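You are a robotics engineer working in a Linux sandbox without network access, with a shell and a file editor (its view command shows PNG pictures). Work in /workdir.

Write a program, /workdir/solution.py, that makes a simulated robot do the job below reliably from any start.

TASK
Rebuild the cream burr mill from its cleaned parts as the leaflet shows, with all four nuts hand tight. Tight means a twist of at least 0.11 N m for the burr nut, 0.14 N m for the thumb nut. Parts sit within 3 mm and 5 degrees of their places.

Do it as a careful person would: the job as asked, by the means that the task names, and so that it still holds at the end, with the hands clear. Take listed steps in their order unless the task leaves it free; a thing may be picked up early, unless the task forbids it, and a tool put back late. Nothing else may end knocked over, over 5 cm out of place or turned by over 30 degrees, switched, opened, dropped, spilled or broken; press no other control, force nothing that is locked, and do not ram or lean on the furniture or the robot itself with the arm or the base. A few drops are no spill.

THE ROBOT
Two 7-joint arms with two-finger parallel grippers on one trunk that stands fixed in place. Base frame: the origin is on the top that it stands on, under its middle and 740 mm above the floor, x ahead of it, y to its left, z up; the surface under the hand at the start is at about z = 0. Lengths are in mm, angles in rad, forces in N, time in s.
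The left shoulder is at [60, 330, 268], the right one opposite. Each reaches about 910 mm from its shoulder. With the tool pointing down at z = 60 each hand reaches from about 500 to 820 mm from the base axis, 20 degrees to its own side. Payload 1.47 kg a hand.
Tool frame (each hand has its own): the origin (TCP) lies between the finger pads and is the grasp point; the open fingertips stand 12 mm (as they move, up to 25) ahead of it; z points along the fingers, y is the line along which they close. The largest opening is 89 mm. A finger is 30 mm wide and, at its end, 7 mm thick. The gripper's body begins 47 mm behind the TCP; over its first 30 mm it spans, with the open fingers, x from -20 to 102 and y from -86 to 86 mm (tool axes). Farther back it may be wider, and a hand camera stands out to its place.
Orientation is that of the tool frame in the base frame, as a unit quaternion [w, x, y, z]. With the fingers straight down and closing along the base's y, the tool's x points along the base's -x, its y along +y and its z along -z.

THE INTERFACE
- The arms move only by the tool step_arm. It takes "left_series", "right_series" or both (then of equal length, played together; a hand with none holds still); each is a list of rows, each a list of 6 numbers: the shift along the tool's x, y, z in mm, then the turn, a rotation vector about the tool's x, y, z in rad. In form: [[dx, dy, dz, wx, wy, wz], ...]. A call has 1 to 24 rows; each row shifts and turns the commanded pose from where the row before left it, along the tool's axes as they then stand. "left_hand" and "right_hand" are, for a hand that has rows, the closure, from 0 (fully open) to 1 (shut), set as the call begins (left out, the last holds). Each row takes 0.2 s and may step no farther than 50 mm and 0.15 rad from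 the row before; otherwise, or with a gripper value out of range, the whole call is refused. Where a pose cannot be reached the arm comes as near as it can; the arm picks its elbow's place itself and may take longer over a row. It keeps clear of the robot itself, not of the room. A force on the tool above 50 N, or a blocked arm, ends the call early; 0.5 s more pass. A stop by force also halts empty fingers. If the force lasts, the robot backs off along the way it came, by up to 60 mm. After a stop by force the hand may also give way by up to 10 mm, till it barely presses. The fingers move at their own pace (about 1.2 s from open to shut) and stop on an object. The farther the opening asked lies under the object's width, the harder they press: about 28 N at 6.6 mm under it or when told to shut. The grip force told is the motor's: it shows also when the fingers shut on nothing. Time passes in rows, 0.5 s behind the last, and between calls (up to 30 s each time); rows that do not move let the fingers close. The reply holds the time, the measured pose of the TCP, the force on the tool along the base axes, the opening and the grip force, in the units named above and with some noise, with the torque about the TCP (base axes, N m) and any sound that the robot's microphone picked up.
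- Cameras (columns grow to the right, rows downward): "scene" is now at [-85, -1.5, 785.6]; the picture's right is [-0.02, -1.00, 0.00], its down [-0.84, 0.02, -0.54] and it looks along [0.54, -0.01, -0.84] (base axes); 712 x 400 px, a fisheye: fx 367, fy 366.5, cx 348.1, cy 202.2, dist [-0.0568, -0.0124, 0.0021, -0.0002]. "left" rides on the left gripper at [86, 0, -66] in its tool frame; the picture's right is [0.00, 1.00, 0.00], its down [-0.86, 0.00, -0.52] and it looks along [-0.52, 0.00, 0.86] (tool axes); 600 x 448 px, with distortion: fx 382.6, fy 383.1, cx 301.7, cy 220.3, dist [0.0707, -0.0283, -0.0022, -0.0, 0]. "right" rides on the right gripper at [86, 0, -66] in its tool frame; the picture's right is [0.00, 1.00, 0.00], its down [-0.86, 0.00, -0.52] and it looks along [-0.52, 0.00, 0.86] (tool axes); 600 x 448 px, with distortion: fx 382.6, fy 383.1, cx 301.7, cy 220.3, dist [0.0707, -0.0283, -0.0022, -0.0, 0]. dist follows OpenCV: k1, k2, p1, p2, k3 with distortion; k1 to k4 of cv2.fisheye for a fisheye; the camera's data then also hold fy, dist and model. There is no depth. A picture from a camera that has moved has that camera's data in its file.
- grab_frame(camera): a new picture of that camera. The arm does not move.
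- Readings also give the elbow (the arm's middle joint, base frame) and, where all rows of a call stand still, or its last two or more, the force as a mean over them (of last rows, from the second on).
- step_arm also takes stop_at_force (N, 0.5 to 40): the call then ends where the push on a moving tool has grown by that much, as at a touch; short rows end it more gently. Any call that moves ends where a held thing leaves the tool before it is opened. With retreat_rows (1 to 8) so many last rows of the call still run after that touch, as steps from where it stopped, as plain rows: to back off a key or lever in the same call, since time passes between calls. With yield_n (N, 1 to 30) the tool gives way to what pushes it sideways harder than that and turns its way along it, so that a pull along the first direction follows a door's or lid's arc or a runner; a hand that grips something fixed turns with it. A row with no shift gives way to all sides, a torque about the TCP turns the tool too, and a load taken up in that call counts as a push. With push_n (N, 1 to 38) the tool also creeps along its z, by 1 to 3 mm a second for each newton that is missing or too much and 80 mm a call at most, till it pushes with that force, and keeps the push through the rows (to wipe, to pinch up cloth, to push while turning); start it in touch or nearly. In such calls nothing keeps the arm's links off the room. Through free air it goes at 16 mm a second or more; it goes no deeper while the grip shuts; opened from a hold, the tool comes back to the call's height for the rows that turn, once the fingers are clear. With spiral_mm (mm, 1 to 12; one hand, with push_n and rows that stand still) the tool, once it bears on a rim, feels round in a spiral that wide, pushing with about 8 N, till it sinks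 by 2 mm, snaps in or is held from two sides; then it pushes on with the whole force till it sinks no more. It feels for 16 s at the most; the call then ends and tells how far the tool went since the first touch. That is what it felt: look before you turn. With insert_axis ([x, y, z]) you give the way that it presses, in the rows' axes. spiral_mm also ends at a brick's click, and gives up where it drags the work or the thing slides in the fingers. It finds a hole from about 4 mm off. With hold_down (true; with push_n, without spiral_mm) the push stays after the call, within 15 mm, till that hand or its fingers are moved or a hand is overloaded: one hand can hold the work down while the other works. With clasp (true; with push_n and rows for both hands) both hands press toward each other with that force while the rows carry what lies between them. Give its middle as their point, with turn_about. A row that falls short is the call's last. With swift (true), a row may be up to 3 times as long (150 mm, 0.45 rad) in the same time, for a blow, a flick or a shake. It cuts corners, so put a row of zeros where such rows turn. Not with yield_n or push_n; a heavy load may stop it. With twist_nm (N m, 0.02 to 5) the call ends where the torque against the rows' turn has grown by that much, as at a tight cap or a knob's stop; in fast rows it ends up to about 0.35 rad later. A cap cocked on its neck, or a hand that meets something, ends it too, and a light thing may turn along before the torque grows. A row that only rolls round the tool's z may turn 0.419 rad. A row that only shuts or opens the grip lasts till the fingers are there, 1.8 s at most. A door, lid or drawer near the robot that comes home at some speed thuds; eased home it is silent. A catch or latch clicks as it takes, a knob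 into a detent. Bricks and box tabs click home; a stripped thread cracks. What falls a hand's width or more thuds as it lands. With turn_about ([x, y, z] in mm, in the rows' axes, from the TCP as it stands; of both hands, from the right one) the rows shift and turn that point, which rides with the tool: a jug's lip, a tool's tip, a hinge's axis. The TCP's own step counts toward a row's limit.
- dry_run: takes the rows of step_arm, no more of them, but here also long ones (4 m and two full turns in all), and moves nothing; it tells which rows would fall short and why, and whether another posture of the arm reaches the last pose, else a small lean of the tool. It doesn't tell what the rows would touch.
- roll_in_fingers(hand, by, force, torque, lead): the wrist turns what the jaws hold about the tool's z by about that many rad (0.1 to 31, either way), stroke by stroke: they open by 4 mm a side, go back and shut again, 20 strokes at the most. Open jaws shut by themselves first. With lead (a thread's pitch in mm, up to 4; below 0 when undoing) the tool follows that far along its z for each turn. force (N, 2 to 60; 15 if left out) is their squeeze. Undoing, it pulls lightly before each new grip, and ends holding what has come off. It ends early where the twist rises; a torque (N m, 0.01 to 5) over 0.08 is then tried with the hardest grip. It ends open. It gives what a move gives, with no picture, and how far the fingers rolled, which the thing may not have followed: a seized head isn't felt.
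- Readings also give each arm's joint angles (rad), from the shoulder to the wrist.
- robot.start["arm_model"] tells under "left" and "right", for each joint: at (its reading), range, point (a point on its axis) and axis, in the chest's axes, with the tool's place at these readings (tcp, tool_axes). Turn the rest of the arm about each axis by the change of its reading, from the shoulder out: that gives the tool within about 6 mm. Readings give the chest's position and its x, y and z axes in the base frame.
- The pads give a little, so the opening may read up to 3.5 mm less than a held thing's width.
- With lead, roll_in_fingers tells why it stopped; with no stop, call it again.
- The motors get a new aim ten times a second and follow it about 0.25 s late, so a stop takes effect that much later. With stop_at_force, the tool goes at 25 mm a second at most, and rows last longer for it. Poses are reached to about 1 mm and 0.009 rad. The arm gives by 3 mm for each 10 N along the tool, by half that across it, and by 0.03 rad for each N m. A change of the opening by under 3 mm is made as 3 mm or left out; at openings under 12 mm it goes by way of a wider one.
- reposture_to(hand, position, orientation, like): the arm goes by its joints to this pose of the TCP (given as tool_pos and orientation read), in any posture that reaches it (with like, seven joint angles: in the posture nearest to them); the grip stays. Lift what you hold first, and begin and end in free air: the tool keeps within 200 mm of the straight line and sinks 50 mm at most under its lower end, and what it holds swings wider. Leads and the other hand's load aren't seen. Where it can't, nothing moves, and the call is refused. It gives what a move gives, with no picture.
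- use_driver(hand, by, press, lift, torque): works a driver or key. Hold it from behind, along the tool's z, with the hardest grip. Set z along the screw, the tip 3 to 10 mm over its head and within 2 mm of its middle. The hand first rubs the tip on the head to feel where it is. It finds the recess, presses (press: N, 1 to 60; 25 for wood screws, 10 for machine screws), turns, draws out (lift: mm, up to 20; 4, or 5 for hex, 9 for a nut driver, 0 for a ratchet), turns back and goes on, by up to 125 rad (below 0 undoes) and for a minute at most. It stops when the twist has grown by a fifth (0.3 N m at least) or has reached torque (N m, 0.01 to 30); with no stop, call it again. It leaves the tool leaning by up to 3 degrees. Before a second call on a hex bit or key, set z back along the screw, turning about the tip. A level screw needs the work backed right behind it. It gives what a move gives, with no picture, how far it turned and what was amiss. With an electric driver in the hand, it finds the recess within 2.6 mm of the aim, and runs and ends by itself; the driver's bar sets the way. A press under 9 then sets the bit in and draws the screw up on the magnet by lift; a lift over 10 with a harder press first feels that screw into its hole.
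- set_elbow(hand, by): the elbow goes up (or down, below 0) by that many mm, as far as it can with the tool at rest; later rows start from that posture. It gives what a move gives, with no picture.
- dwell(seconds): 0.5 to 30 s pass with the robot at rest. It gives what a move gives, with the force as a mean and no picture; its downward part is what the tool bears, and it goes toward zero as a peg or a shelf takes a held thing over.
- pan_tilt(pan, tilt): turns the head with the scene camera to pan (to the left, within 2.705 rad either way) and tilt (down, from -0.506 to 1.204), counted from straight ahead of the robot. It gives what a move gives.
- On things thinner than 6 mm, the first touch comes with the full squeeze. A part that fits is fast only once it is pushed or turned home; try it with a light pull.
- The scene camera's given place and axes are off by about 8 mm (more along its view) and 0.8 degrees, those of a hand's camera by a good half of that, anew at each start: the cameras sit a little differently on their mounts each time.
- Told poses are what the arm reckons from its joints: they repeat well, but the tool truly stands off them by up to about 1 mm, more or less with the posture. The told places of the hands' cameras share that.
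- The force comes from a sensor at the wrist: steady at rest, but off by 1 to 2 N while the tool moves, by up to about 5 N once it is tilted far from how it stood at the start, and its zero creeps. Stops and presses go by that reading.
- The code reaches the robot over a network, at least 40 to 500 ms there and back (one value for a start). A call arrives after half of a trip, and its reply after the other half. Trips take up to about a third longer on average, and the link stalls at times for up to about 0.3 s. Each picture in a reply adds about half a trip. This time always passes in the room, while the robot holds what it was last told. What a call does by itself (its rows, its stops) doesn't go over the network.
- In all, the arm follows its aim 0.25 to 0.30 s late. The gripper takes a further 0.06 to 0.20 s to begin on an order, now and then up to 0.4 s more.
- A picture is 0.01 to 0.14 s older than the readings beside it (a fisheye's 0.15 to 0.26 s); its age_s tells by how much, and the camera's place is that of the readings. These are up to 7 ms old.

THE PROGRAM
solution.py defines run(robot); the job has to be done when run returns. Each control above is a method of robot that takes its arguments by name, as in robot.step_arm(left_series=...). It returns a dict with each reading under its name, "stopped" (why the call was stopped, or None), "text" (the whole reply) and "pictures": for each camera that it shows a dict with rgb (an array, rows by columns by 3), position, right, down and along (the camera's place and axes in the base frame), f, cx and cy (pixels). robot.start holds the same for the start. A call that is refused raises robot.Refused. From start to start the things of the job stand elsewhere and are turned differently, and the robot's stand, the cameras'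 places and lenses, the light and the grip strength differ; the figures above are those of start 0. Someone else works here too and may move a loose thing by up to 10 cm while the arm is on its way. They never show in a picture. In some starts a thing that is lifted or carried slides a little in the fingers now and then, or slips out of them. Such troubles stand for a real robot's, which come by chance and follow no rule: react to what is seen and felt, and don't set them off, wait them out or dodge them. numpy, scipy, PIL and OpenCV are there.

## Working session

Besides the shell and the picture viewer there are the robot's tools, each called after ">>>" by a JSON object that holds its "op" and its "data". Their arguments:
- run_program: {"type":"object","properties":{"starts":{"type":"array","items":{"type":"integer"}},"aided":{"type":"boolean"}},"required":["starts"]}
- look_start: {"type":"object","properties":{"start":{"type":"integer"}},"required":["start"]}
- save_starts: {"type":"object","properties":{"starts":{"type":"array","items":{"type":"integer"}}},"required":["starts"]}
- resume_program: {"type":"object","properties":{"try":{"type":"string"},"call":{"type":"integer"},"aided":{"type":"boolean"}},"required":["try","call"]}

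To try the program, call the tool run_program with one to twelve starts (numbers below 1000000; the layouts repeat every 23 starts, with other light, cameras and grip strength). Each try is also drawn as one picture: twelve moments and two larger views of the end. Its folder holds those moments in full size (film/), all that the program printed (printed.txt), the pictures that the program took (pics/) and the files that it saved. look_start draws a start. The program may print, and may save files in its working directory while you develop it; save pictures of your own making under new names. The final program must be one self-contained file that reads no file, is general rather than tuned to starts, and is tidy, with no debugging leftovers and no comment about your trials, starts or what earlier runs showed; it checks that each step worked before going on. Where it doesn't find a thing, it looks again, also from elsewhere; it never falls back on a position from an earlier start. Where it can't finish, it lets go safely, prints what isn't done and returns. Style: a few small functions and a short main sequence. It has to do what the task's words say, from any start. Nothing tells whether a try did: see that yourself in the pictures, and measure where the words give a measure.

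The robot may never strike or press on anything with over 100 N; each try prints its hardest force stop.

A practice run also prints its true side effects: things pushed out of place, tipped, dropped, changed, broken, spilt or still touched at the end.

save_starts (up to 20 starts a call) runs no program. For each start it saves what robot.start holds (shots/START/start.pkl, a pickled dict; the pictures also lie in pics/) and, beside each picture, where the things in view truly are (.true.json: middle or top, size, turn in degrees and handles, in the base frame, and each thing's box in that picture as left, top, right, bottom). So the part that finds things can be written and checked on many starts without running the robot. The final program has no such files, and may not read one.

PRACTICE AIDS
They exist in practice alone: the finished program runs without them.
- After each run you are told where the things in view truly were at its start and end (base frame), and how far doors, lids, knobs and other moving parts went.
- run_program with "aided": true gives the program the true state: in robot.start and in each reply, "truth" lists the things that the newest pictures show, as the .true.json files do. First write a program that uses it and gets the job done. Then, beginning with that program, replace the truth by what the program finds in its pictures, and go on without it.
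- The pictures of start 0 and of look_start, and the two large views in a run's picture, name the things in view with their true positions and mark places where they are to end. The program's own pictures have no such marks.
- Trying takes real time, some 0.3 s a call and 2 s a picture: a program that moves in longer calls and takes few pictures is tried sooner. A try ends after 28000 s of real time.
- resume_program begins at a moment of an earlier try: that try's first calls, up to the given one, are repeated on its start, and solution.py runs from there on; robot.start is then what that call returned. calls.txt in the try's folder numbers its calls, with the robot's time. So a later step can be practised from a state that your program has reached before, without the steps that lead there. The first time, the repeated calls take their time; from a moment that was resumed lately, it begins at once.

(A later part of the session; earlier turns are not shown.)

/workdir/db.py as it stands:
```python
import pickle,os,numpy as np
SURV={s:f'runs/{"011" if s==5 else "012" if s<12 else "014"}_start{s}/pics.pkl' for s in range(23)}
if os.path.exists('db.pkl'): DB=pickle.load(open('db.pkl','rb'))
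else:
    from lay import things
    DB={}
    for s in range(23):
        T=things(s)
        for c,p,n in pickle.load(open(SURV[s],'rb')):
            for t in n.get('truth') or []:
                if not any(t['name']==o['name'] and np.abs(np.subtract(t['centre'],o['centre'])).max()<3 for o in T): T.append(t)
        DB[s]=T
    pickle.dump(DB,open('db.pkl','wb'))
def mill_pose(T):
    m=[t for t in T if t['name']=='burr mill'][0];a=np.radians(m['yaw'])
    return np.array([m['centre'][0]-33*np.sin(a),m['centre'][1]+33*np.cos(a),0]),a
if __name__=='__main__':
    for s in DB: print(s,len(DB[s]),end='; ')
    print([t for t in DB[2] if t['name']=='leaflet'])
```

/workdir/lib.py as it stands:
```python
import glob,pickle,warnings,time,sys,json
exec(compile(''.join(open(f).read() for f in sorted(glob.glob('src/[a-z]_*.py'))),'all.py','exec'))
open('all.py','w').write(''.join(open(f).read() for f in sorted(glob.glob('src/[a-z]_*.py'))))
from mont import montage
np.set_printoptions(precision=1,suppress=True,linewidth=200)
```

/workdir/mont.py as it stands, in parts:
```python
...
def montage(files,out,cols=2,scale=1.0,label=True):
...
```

```bash
cd /workdir && cat mont.py; python3 -c "
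from mont import montage
import glob,cv2
fs=sorted(glob.glob('runs/005_start2/pics/*_right.png'))[1:]+sorted(glob.glob('runs/005_start2/pics/*_left.png'))[1:]
print(fs)
montage([cv2.imread(f) for f in fs],'v/a.png',4,0.5)
"
```

```text
import sys,cv2,numpy as np
def montage(files,out,cols=2,scale=1.0,label=True):
    ims=[cv2.imread(f) if isinstance(f,str) else f for f in files]
    ims=[cv2.resize(i,None,fx=scale,fy=scale,interpolation=cv2.INTER_CUBIC if scale>1 else cv2.INTER_AREA) for i in ims]
    h=max(i.shape[0] for i in ims); w=max(i.shape[1] for i in ims)
    rows=(len(ims)+cols-1)//cols
    M=np.zeros((rows*h,cols*w,3),np.uint8)
    for k,i in enumerate(ims):
        if label and isinstance(files[k],str):
            cv2.putText(i,'/'.join(files[k].split('/')[-3:]).replace('pics/','')[-30:],(3,12),0,0.4,(0,255,255),1)
        M[k//cols*h:k//cols*h+i.shape[0],k%cols*w:k%cols*w+i.shape[1]]=i
    cv2.imwrite(out,M)
if __name__=='__main__':
    montage(sys.argv[4:],sys.argv[1],int(sys.argv[2]),float(sys.argv[3]))
['runs/005_start2/pics/020_right.png', 'runs/005_start2/pics/022_right.png', 'runs/005_start2/pics/024_right.png', 'runs/005_start2/pics/027_right.png', 'runs/005_start2/pics/030_right.png', 'runs/005_start2/pics/032_right.png', 'runs/005_start2/pics/035_right.png', 'runs/005_start2/pics/037_right.png', 'runs/005_start2/pics/039_right.png', 'runs/005_start2/pics/042_right.png', 'runs/005_start2/pics/044_right.png', 'runs/005_start2/pics/047_right.png', 'runs/005_start2/pics/049_right.png', 'runs/005_start2/pics/053_left.png', 'runs/005_start2/pics/055_left.png', 'runs/005_start2/pics/058_left.png', 'runs/005_start2/pics/061_left.png', 'runs/005_start2/pics/065_left.png', 'runs/005_start2/pics/067_left.png', 'runs/005_start2/pics/070_left.png', 'runs/005_start2/pics/075_left.png',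 'runs/005_start2/pics/077_left.png', 'runs/005_start2/pics/080_left.png', 'runs/005_start2/pics/085_left.png', 'runs/005_start2/pics/088_left.png', 'runs/005_start2/pics/092_left.png', 'runs/005_start2/pics/095_left.png', 'runs/005_start2/pics/097_left.png', 'runs/005_start2/pics/102_left.png', 'runs/005_start2/pics/104_left.png', 'runs/005_start2/pics/106_left.png', 'runs/005_start2/pics/111_left.png', 'runs/005_start2/pics/113_left.png', 'runs/005_start2/pics/116_left.png']
```

View /workdir/v/a.png

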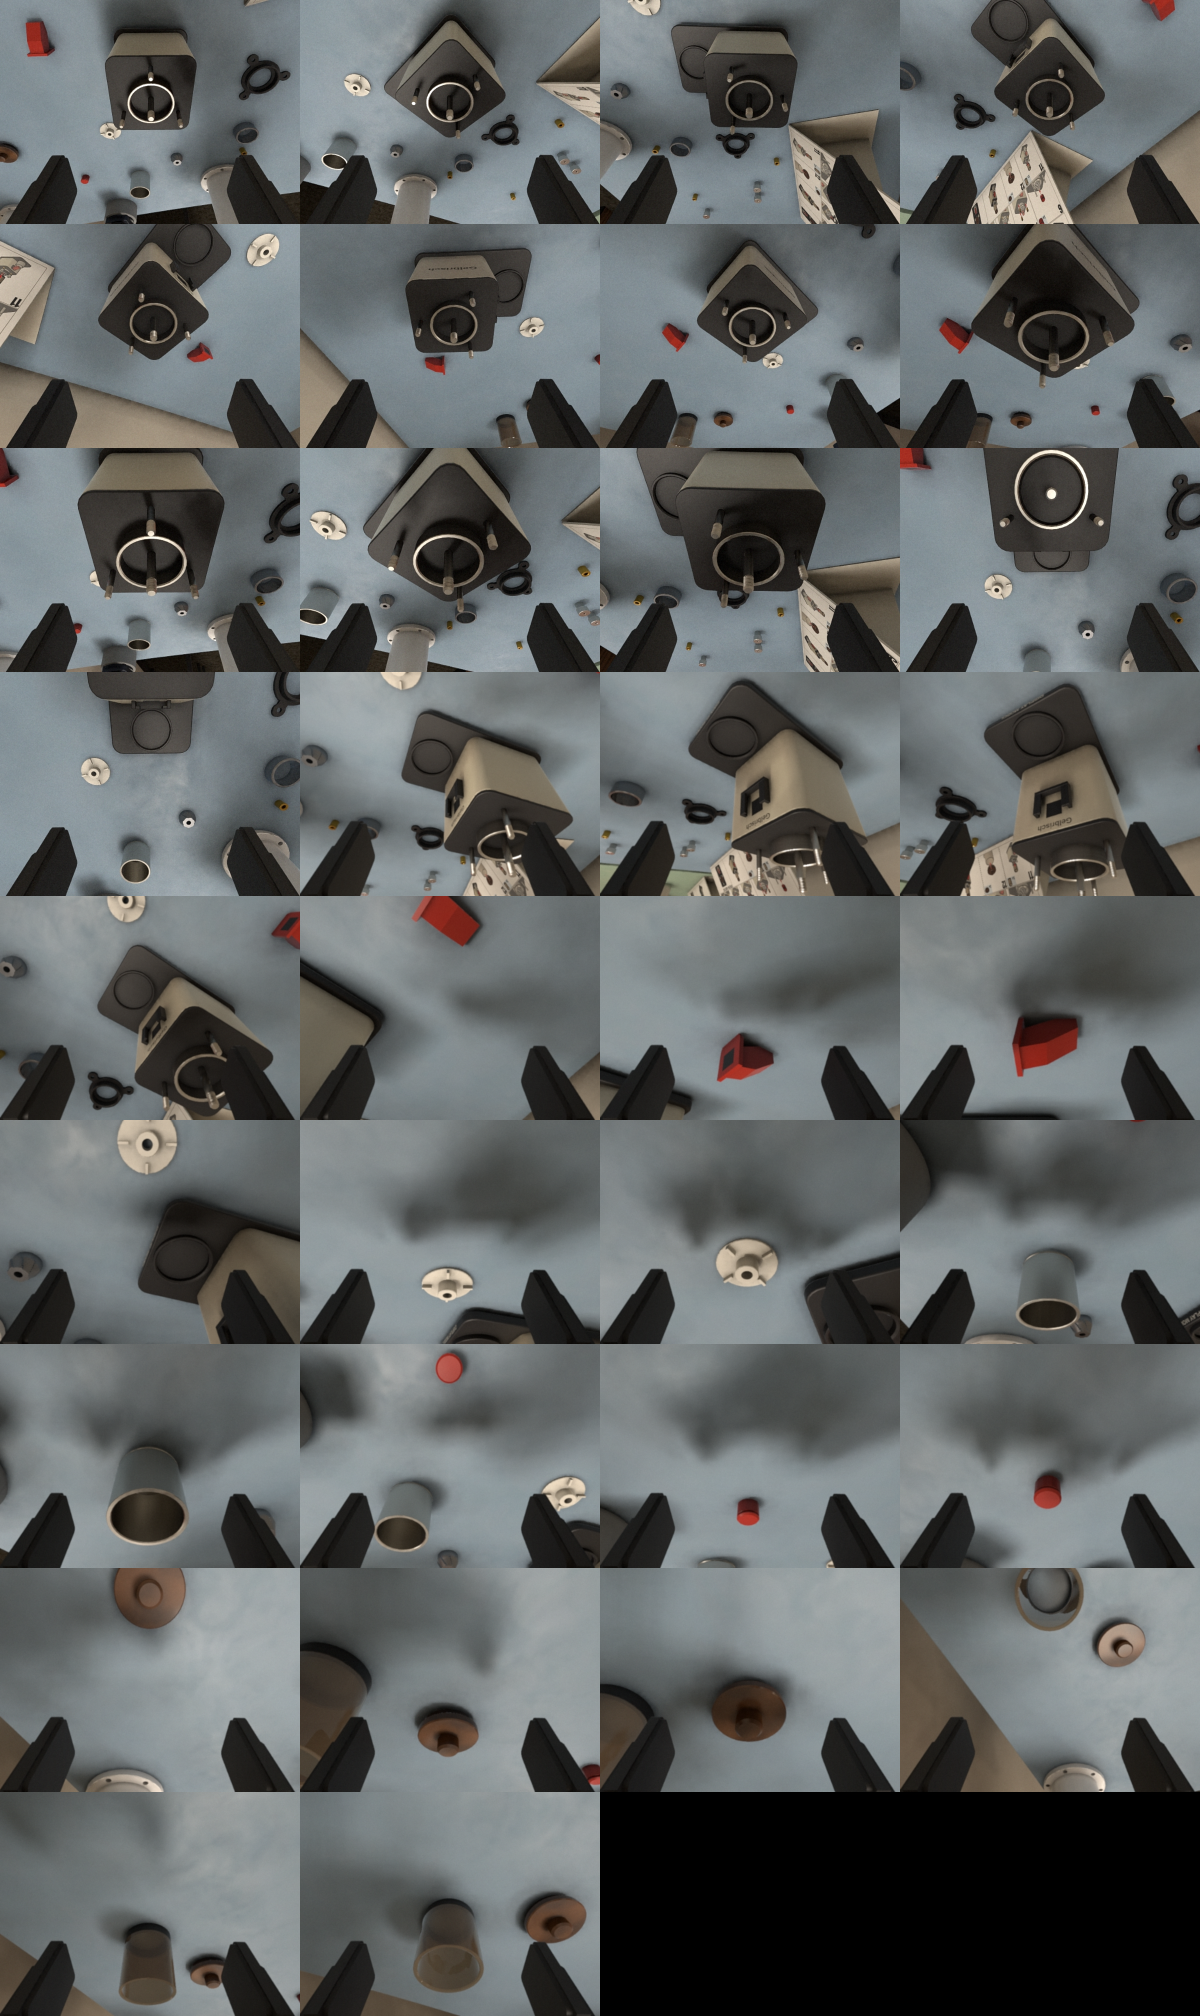

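```bash
cd /workdir && ls runs/002_start1/pics runs/004_start6/pics | grep png | tr '\n' ' '; python3 -c "
from mont import montage
import glob,cv2
fs=sorted(glob.glob('runs/004_start6/pics/*_right.png'))[1:]+sorted(glob.glob('runs/004_start6/pics/*_left.png'))[1:]
print(fs)
montage([cv2.imread(f) for f in fs],'v/a.png',4,0.4)
"
```

```text
000_left.png 000_right.png 000_scene.png 000_left.png 000_right.png 000_scene.png 002_right.png 004_right.png 007_right.png 009_right.png 011_right.png 014_right.png 016_right.png 018_right.png ['runs/004_start6/pics/002_right.png', 'runs/004_start6/pics/004_right.png', 'runs/004_start6/pics/007_right.png', 'runs/004_start6/pics/009_right.png', 'runs/004_start6/pics/011_right.png', 'runs/004_start6/pics/014_right.png', 'runs/004_start6/pics/016_right.png', 'runs/004_start6/pics/018_right.png']
```

View /workdir/v/a.png

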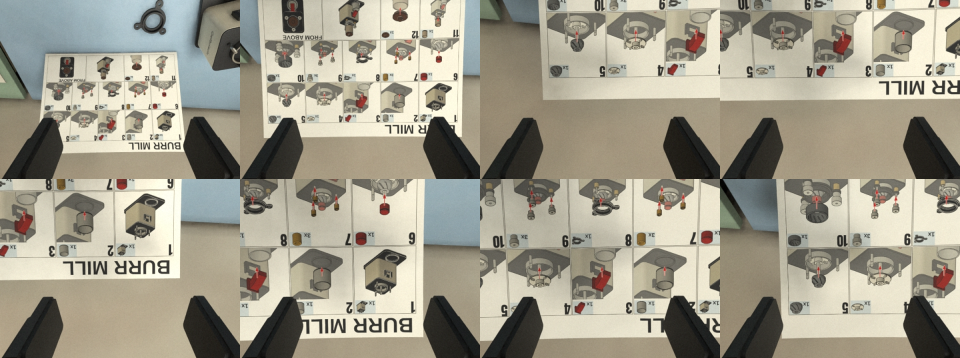

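```bash
cd /workdir && python3 -c "
import cv2
a=cv2.imread('runs/004_start6/pics/004_right.png')[::-1,::-1][100:,:]
cv2.imwrite('v/a.png',cv2.resize(a,None,fx=2.2,fy=2.2,interpolation=cv2.INTER_CUBIC))
"
```

```text
(no output)
```

View /workdir/v/a.png

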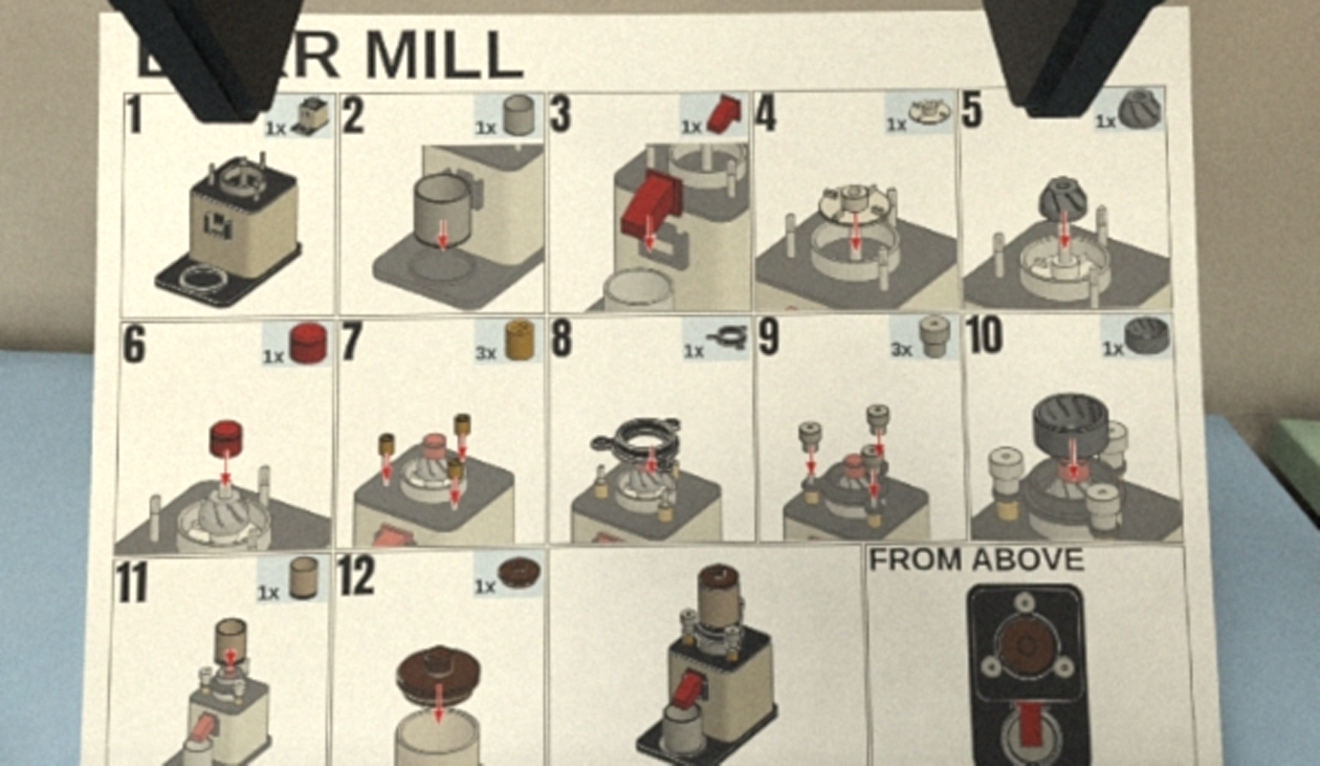

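```bash
cd /workdir && cat runs/020_start3/printed.txt | cut -c1-260 | head -30; cat runs/021_start3/printed.txt | cut -c1-220 | head -40; cat mkx.py; cat y3.py | head -30; head -5 runs/022_start3/calls.txt | cut -c1-200; tail -3 runs/022_start3/calls.txt | cut -c1-200
```

```text
  push{'spiral_mm': 3} foot=166.4: tcp [  0.11  -0.36 196.4 ] F [-0.5 -0.9  0.8] gap 20.7 22.0 stopped in row 6 (left hand): it sank and bears again, or is held from two sides; the commanded pose is now the measured one
    left joints allow a turn about the tool's z of: [3.142, -3.142] | the left tool went since the first touch: [-0.6, 0.1, -2.9] | stopped in row 6 (left hand): it sank and bears again, or is held from two sides; the commanded pose is now the measured one
  T burr mill [  0. -33.] [0.0, 171.0] -87.0 0
  T burr nut [-0.27  0.06] [167.0, 184.0] 4.0 0
  roll: tcp [  0.02  -0.06 193.  ] F [-0.4 -0.7  0.4] gap 32.0 0.0 
    fingers rolled: 12.008 | strokes: 5 -2.525 [0.1, -0.06, 0.0] 269.8
  T burr mill [  0. -33.] [0.0, 171.0] -87.0 0
  T burr nut [-0.27  0.06] [164.0, 181.0] 35.0 0
[{'centre': [398.0, 144.0, 173.0], 'yaw': 35.0, 'tilt': 0, 'foot_top_z': [164.0, 181.0]}]
  roll: tcp [ -0.29  -0.34 190.  ] F [-0.3 -0.7  0.3] gap 32.0 0.1 
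    fingers rolled: 12.008 | strokes: 5 -1.998 [0.1, -0.05, 0.0] 319.5
  T burr mill [  0. -33.] [0.0, 171.0] -87.0 0
  T burr nut [-0.27  0.06] [162.0, 179.0] 67.0 0
[{'centre': [398.0, 144.0, 171.0], 'yaw': 67.0, 'tilt': 0, 'foot_top_z': [162.0, 179.0]}]
  roll: tcp [ -0.1   -0.45 187.4 ] F [-0.4 -0.6  0.2] gap 32.0 0.2 
    fingers rolled: 12.008 | strokes: 5 -1.456 [0.07, -0.04, 0.01] 367.9
  T burr mill [  0. -33.] [0.0, 171.0] -87.0 0
  T burr nut [-0.27  0.06] [160.0, 177.0] 97.0 0
[{'centre': [398.0, 144.0, 168.0], 'yaw': 97.0, 'tilt': 0, 'foot_top_z': [160.0, 177.0]}]
  roll: tcp [  0.11  -0.36 187.  ] F [-0.4 -0.3  0.2] gap 31.6 0.1 the twist at the wrist rose to the torque asked for
    fingers rolled: 1.484 | strokes: 3 | stopped: the twist at the wrist rose to the torque asked for 0.834 [0.04, -0.05, 0.01] 392.1
  T burr mill [  0. -33.] [0.0, 171.0] -87.0 0
  T burr nut [-0.27  0.06] [159.0, 176.0] 8.0 0
[{'centre': [398.0, 144.0, 168.0], 'yaw': 8.0, 'tilt': 0, 'foot_top_z': [159.0, 176.0]}]
['stopped', 'text', 'clock', 'left_tool_pos', 'left_orientation', 'left_ft_force', 'left_mean force', 'left_ft_torque', 'left_finger_gap', 'left_gripper_force', 'left_joint angles', 'left_elbow', 'right_tool_pos', 'right_orientation', 'right_ft_force', 'right_
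[0.06, -0.06, 0.0] 27.0 20.7
0 0.831 0.16 [-87.0, 8.0] ; 1 0.824 0.18 [-87.0, 8.0] ; 2 0.806 0.14 [-87.0, 8.0] ; 3 0.798 0.1 [-87.0, 8.0] ; 4 0.789 0.14 [-87.0, 7.0] ; 5 0.784 0.12 [-87.0, 7.0] ; 6 0.775 0.15 [-87.0, 7.0] ; 7 0.757 0.15 [-87.0, 6.0]
# usage: mkx.py start exp.py  -> builds solution with embedded truth
import sys,subprocess
from lib import *
from db import *
s=int(sys.argv[1])
room=Room([Picture(p,np.zeros(6)) for c,p,n in pickle.load(open(SURV[s],'rb'))[:5]])
rd={k:np.array(v).tolist() for k,v in room.__dict__.items()}
pl,yw=mill_pose(DB[s]);mill=(446.7,-225.8,-105.8) if s==2 else (float(pl[0]),float(pl[1]),float(np.degrees(yw)))
open('/tmp/data.py','w').write(f"THINGS={[{k:t[k] for k in ('name','centre','size','yaw')} for t in DB[s]]}\nROOM={rd}\nMILL_={mill}\n")
subprocess.run(['./build.sh','/tmp/data.py','mech.py',sys.argv[2]])
import re
def run(robot):
    x=X(robot,THINGS,MILL_,ROOM);b=x.bot;D=[];b.room.unknown=80;h='right'
    b.park('left')
    def probe(tag,p0,p1,ax,gap):
        here,now=b.pose(h)
        rows=[np.r_[(p0-here)@now,Rotation.from_matrix(now.T@ax).as_rotvec()].tolist()]+[np.r_[(p1-p0)@ax/23,0,0,0].tolist()]*23
        t=Bot.call(b,'dry_run',right_series=rows)['text'];m=re.search(r'row (\d+)',t)
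        k=int(m.group(1)) if m else 99
        D.append((tag,gap,p0,p1,ax,k,t[:300],b.joints(h),b.joints('left')))
    for tag,base,d,pitches in (('other',SHOULDER['left'],unit(np.array([1.,-.7,0])),(0,.55,-.55)),('own',SHOULDER['right'],np.array([1.,0,0]),(.3,.55,-.3,-.55)),('post',np.zeros(3),unit(np.array([1.,-.3,0])),(0,))):
        a=np.arctan2(d[1],d[0]);c=base*(1,1,0)
        for rel in ((0,PI/2,PI,-PI/2,PI/4,3*PI/4) if tag!='own' else (0,PI)):
            ax=downward(a+rel);p=c+d*290+UP*150
            cost,k,q=best_posture(b.space(h),p[None,None],ax[None,None],b.joints(h),margin=15)
            if k is None: print('none',tag,rel);continue
            b.travel(h,q)
            for gap in (25,75):
                b.grip(h,gap)
                for pitch in pitches:
                    if tag=='own' and pitch*np.cos(rel)>0: continue
                    if tag=='other' and pitch and (abs(np.cos(rel))<.9 or pitch*np.cos(rel)>0): continue
                    for z in (25,50,120,200):
                        probe((tag,round(rel,2),pitch,z),c+d*195+UP*z if tag!='own' else c+d*241+UP*z,c+d*80+UP*z,downward(a+rel,pitch),gap)
    pickle.dump(D,open('dry.pkl','wb'));print(len(D))
1 1.7 s reposture_to
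2 3.3 s reposture_to
3 4.9 s reposture_to
4 6.5 s reposture_to
5 7.7 s step_arm
301 582.6 s step_arm
302 582.6 s grab_frame
303 584.4 s reposture_to
```

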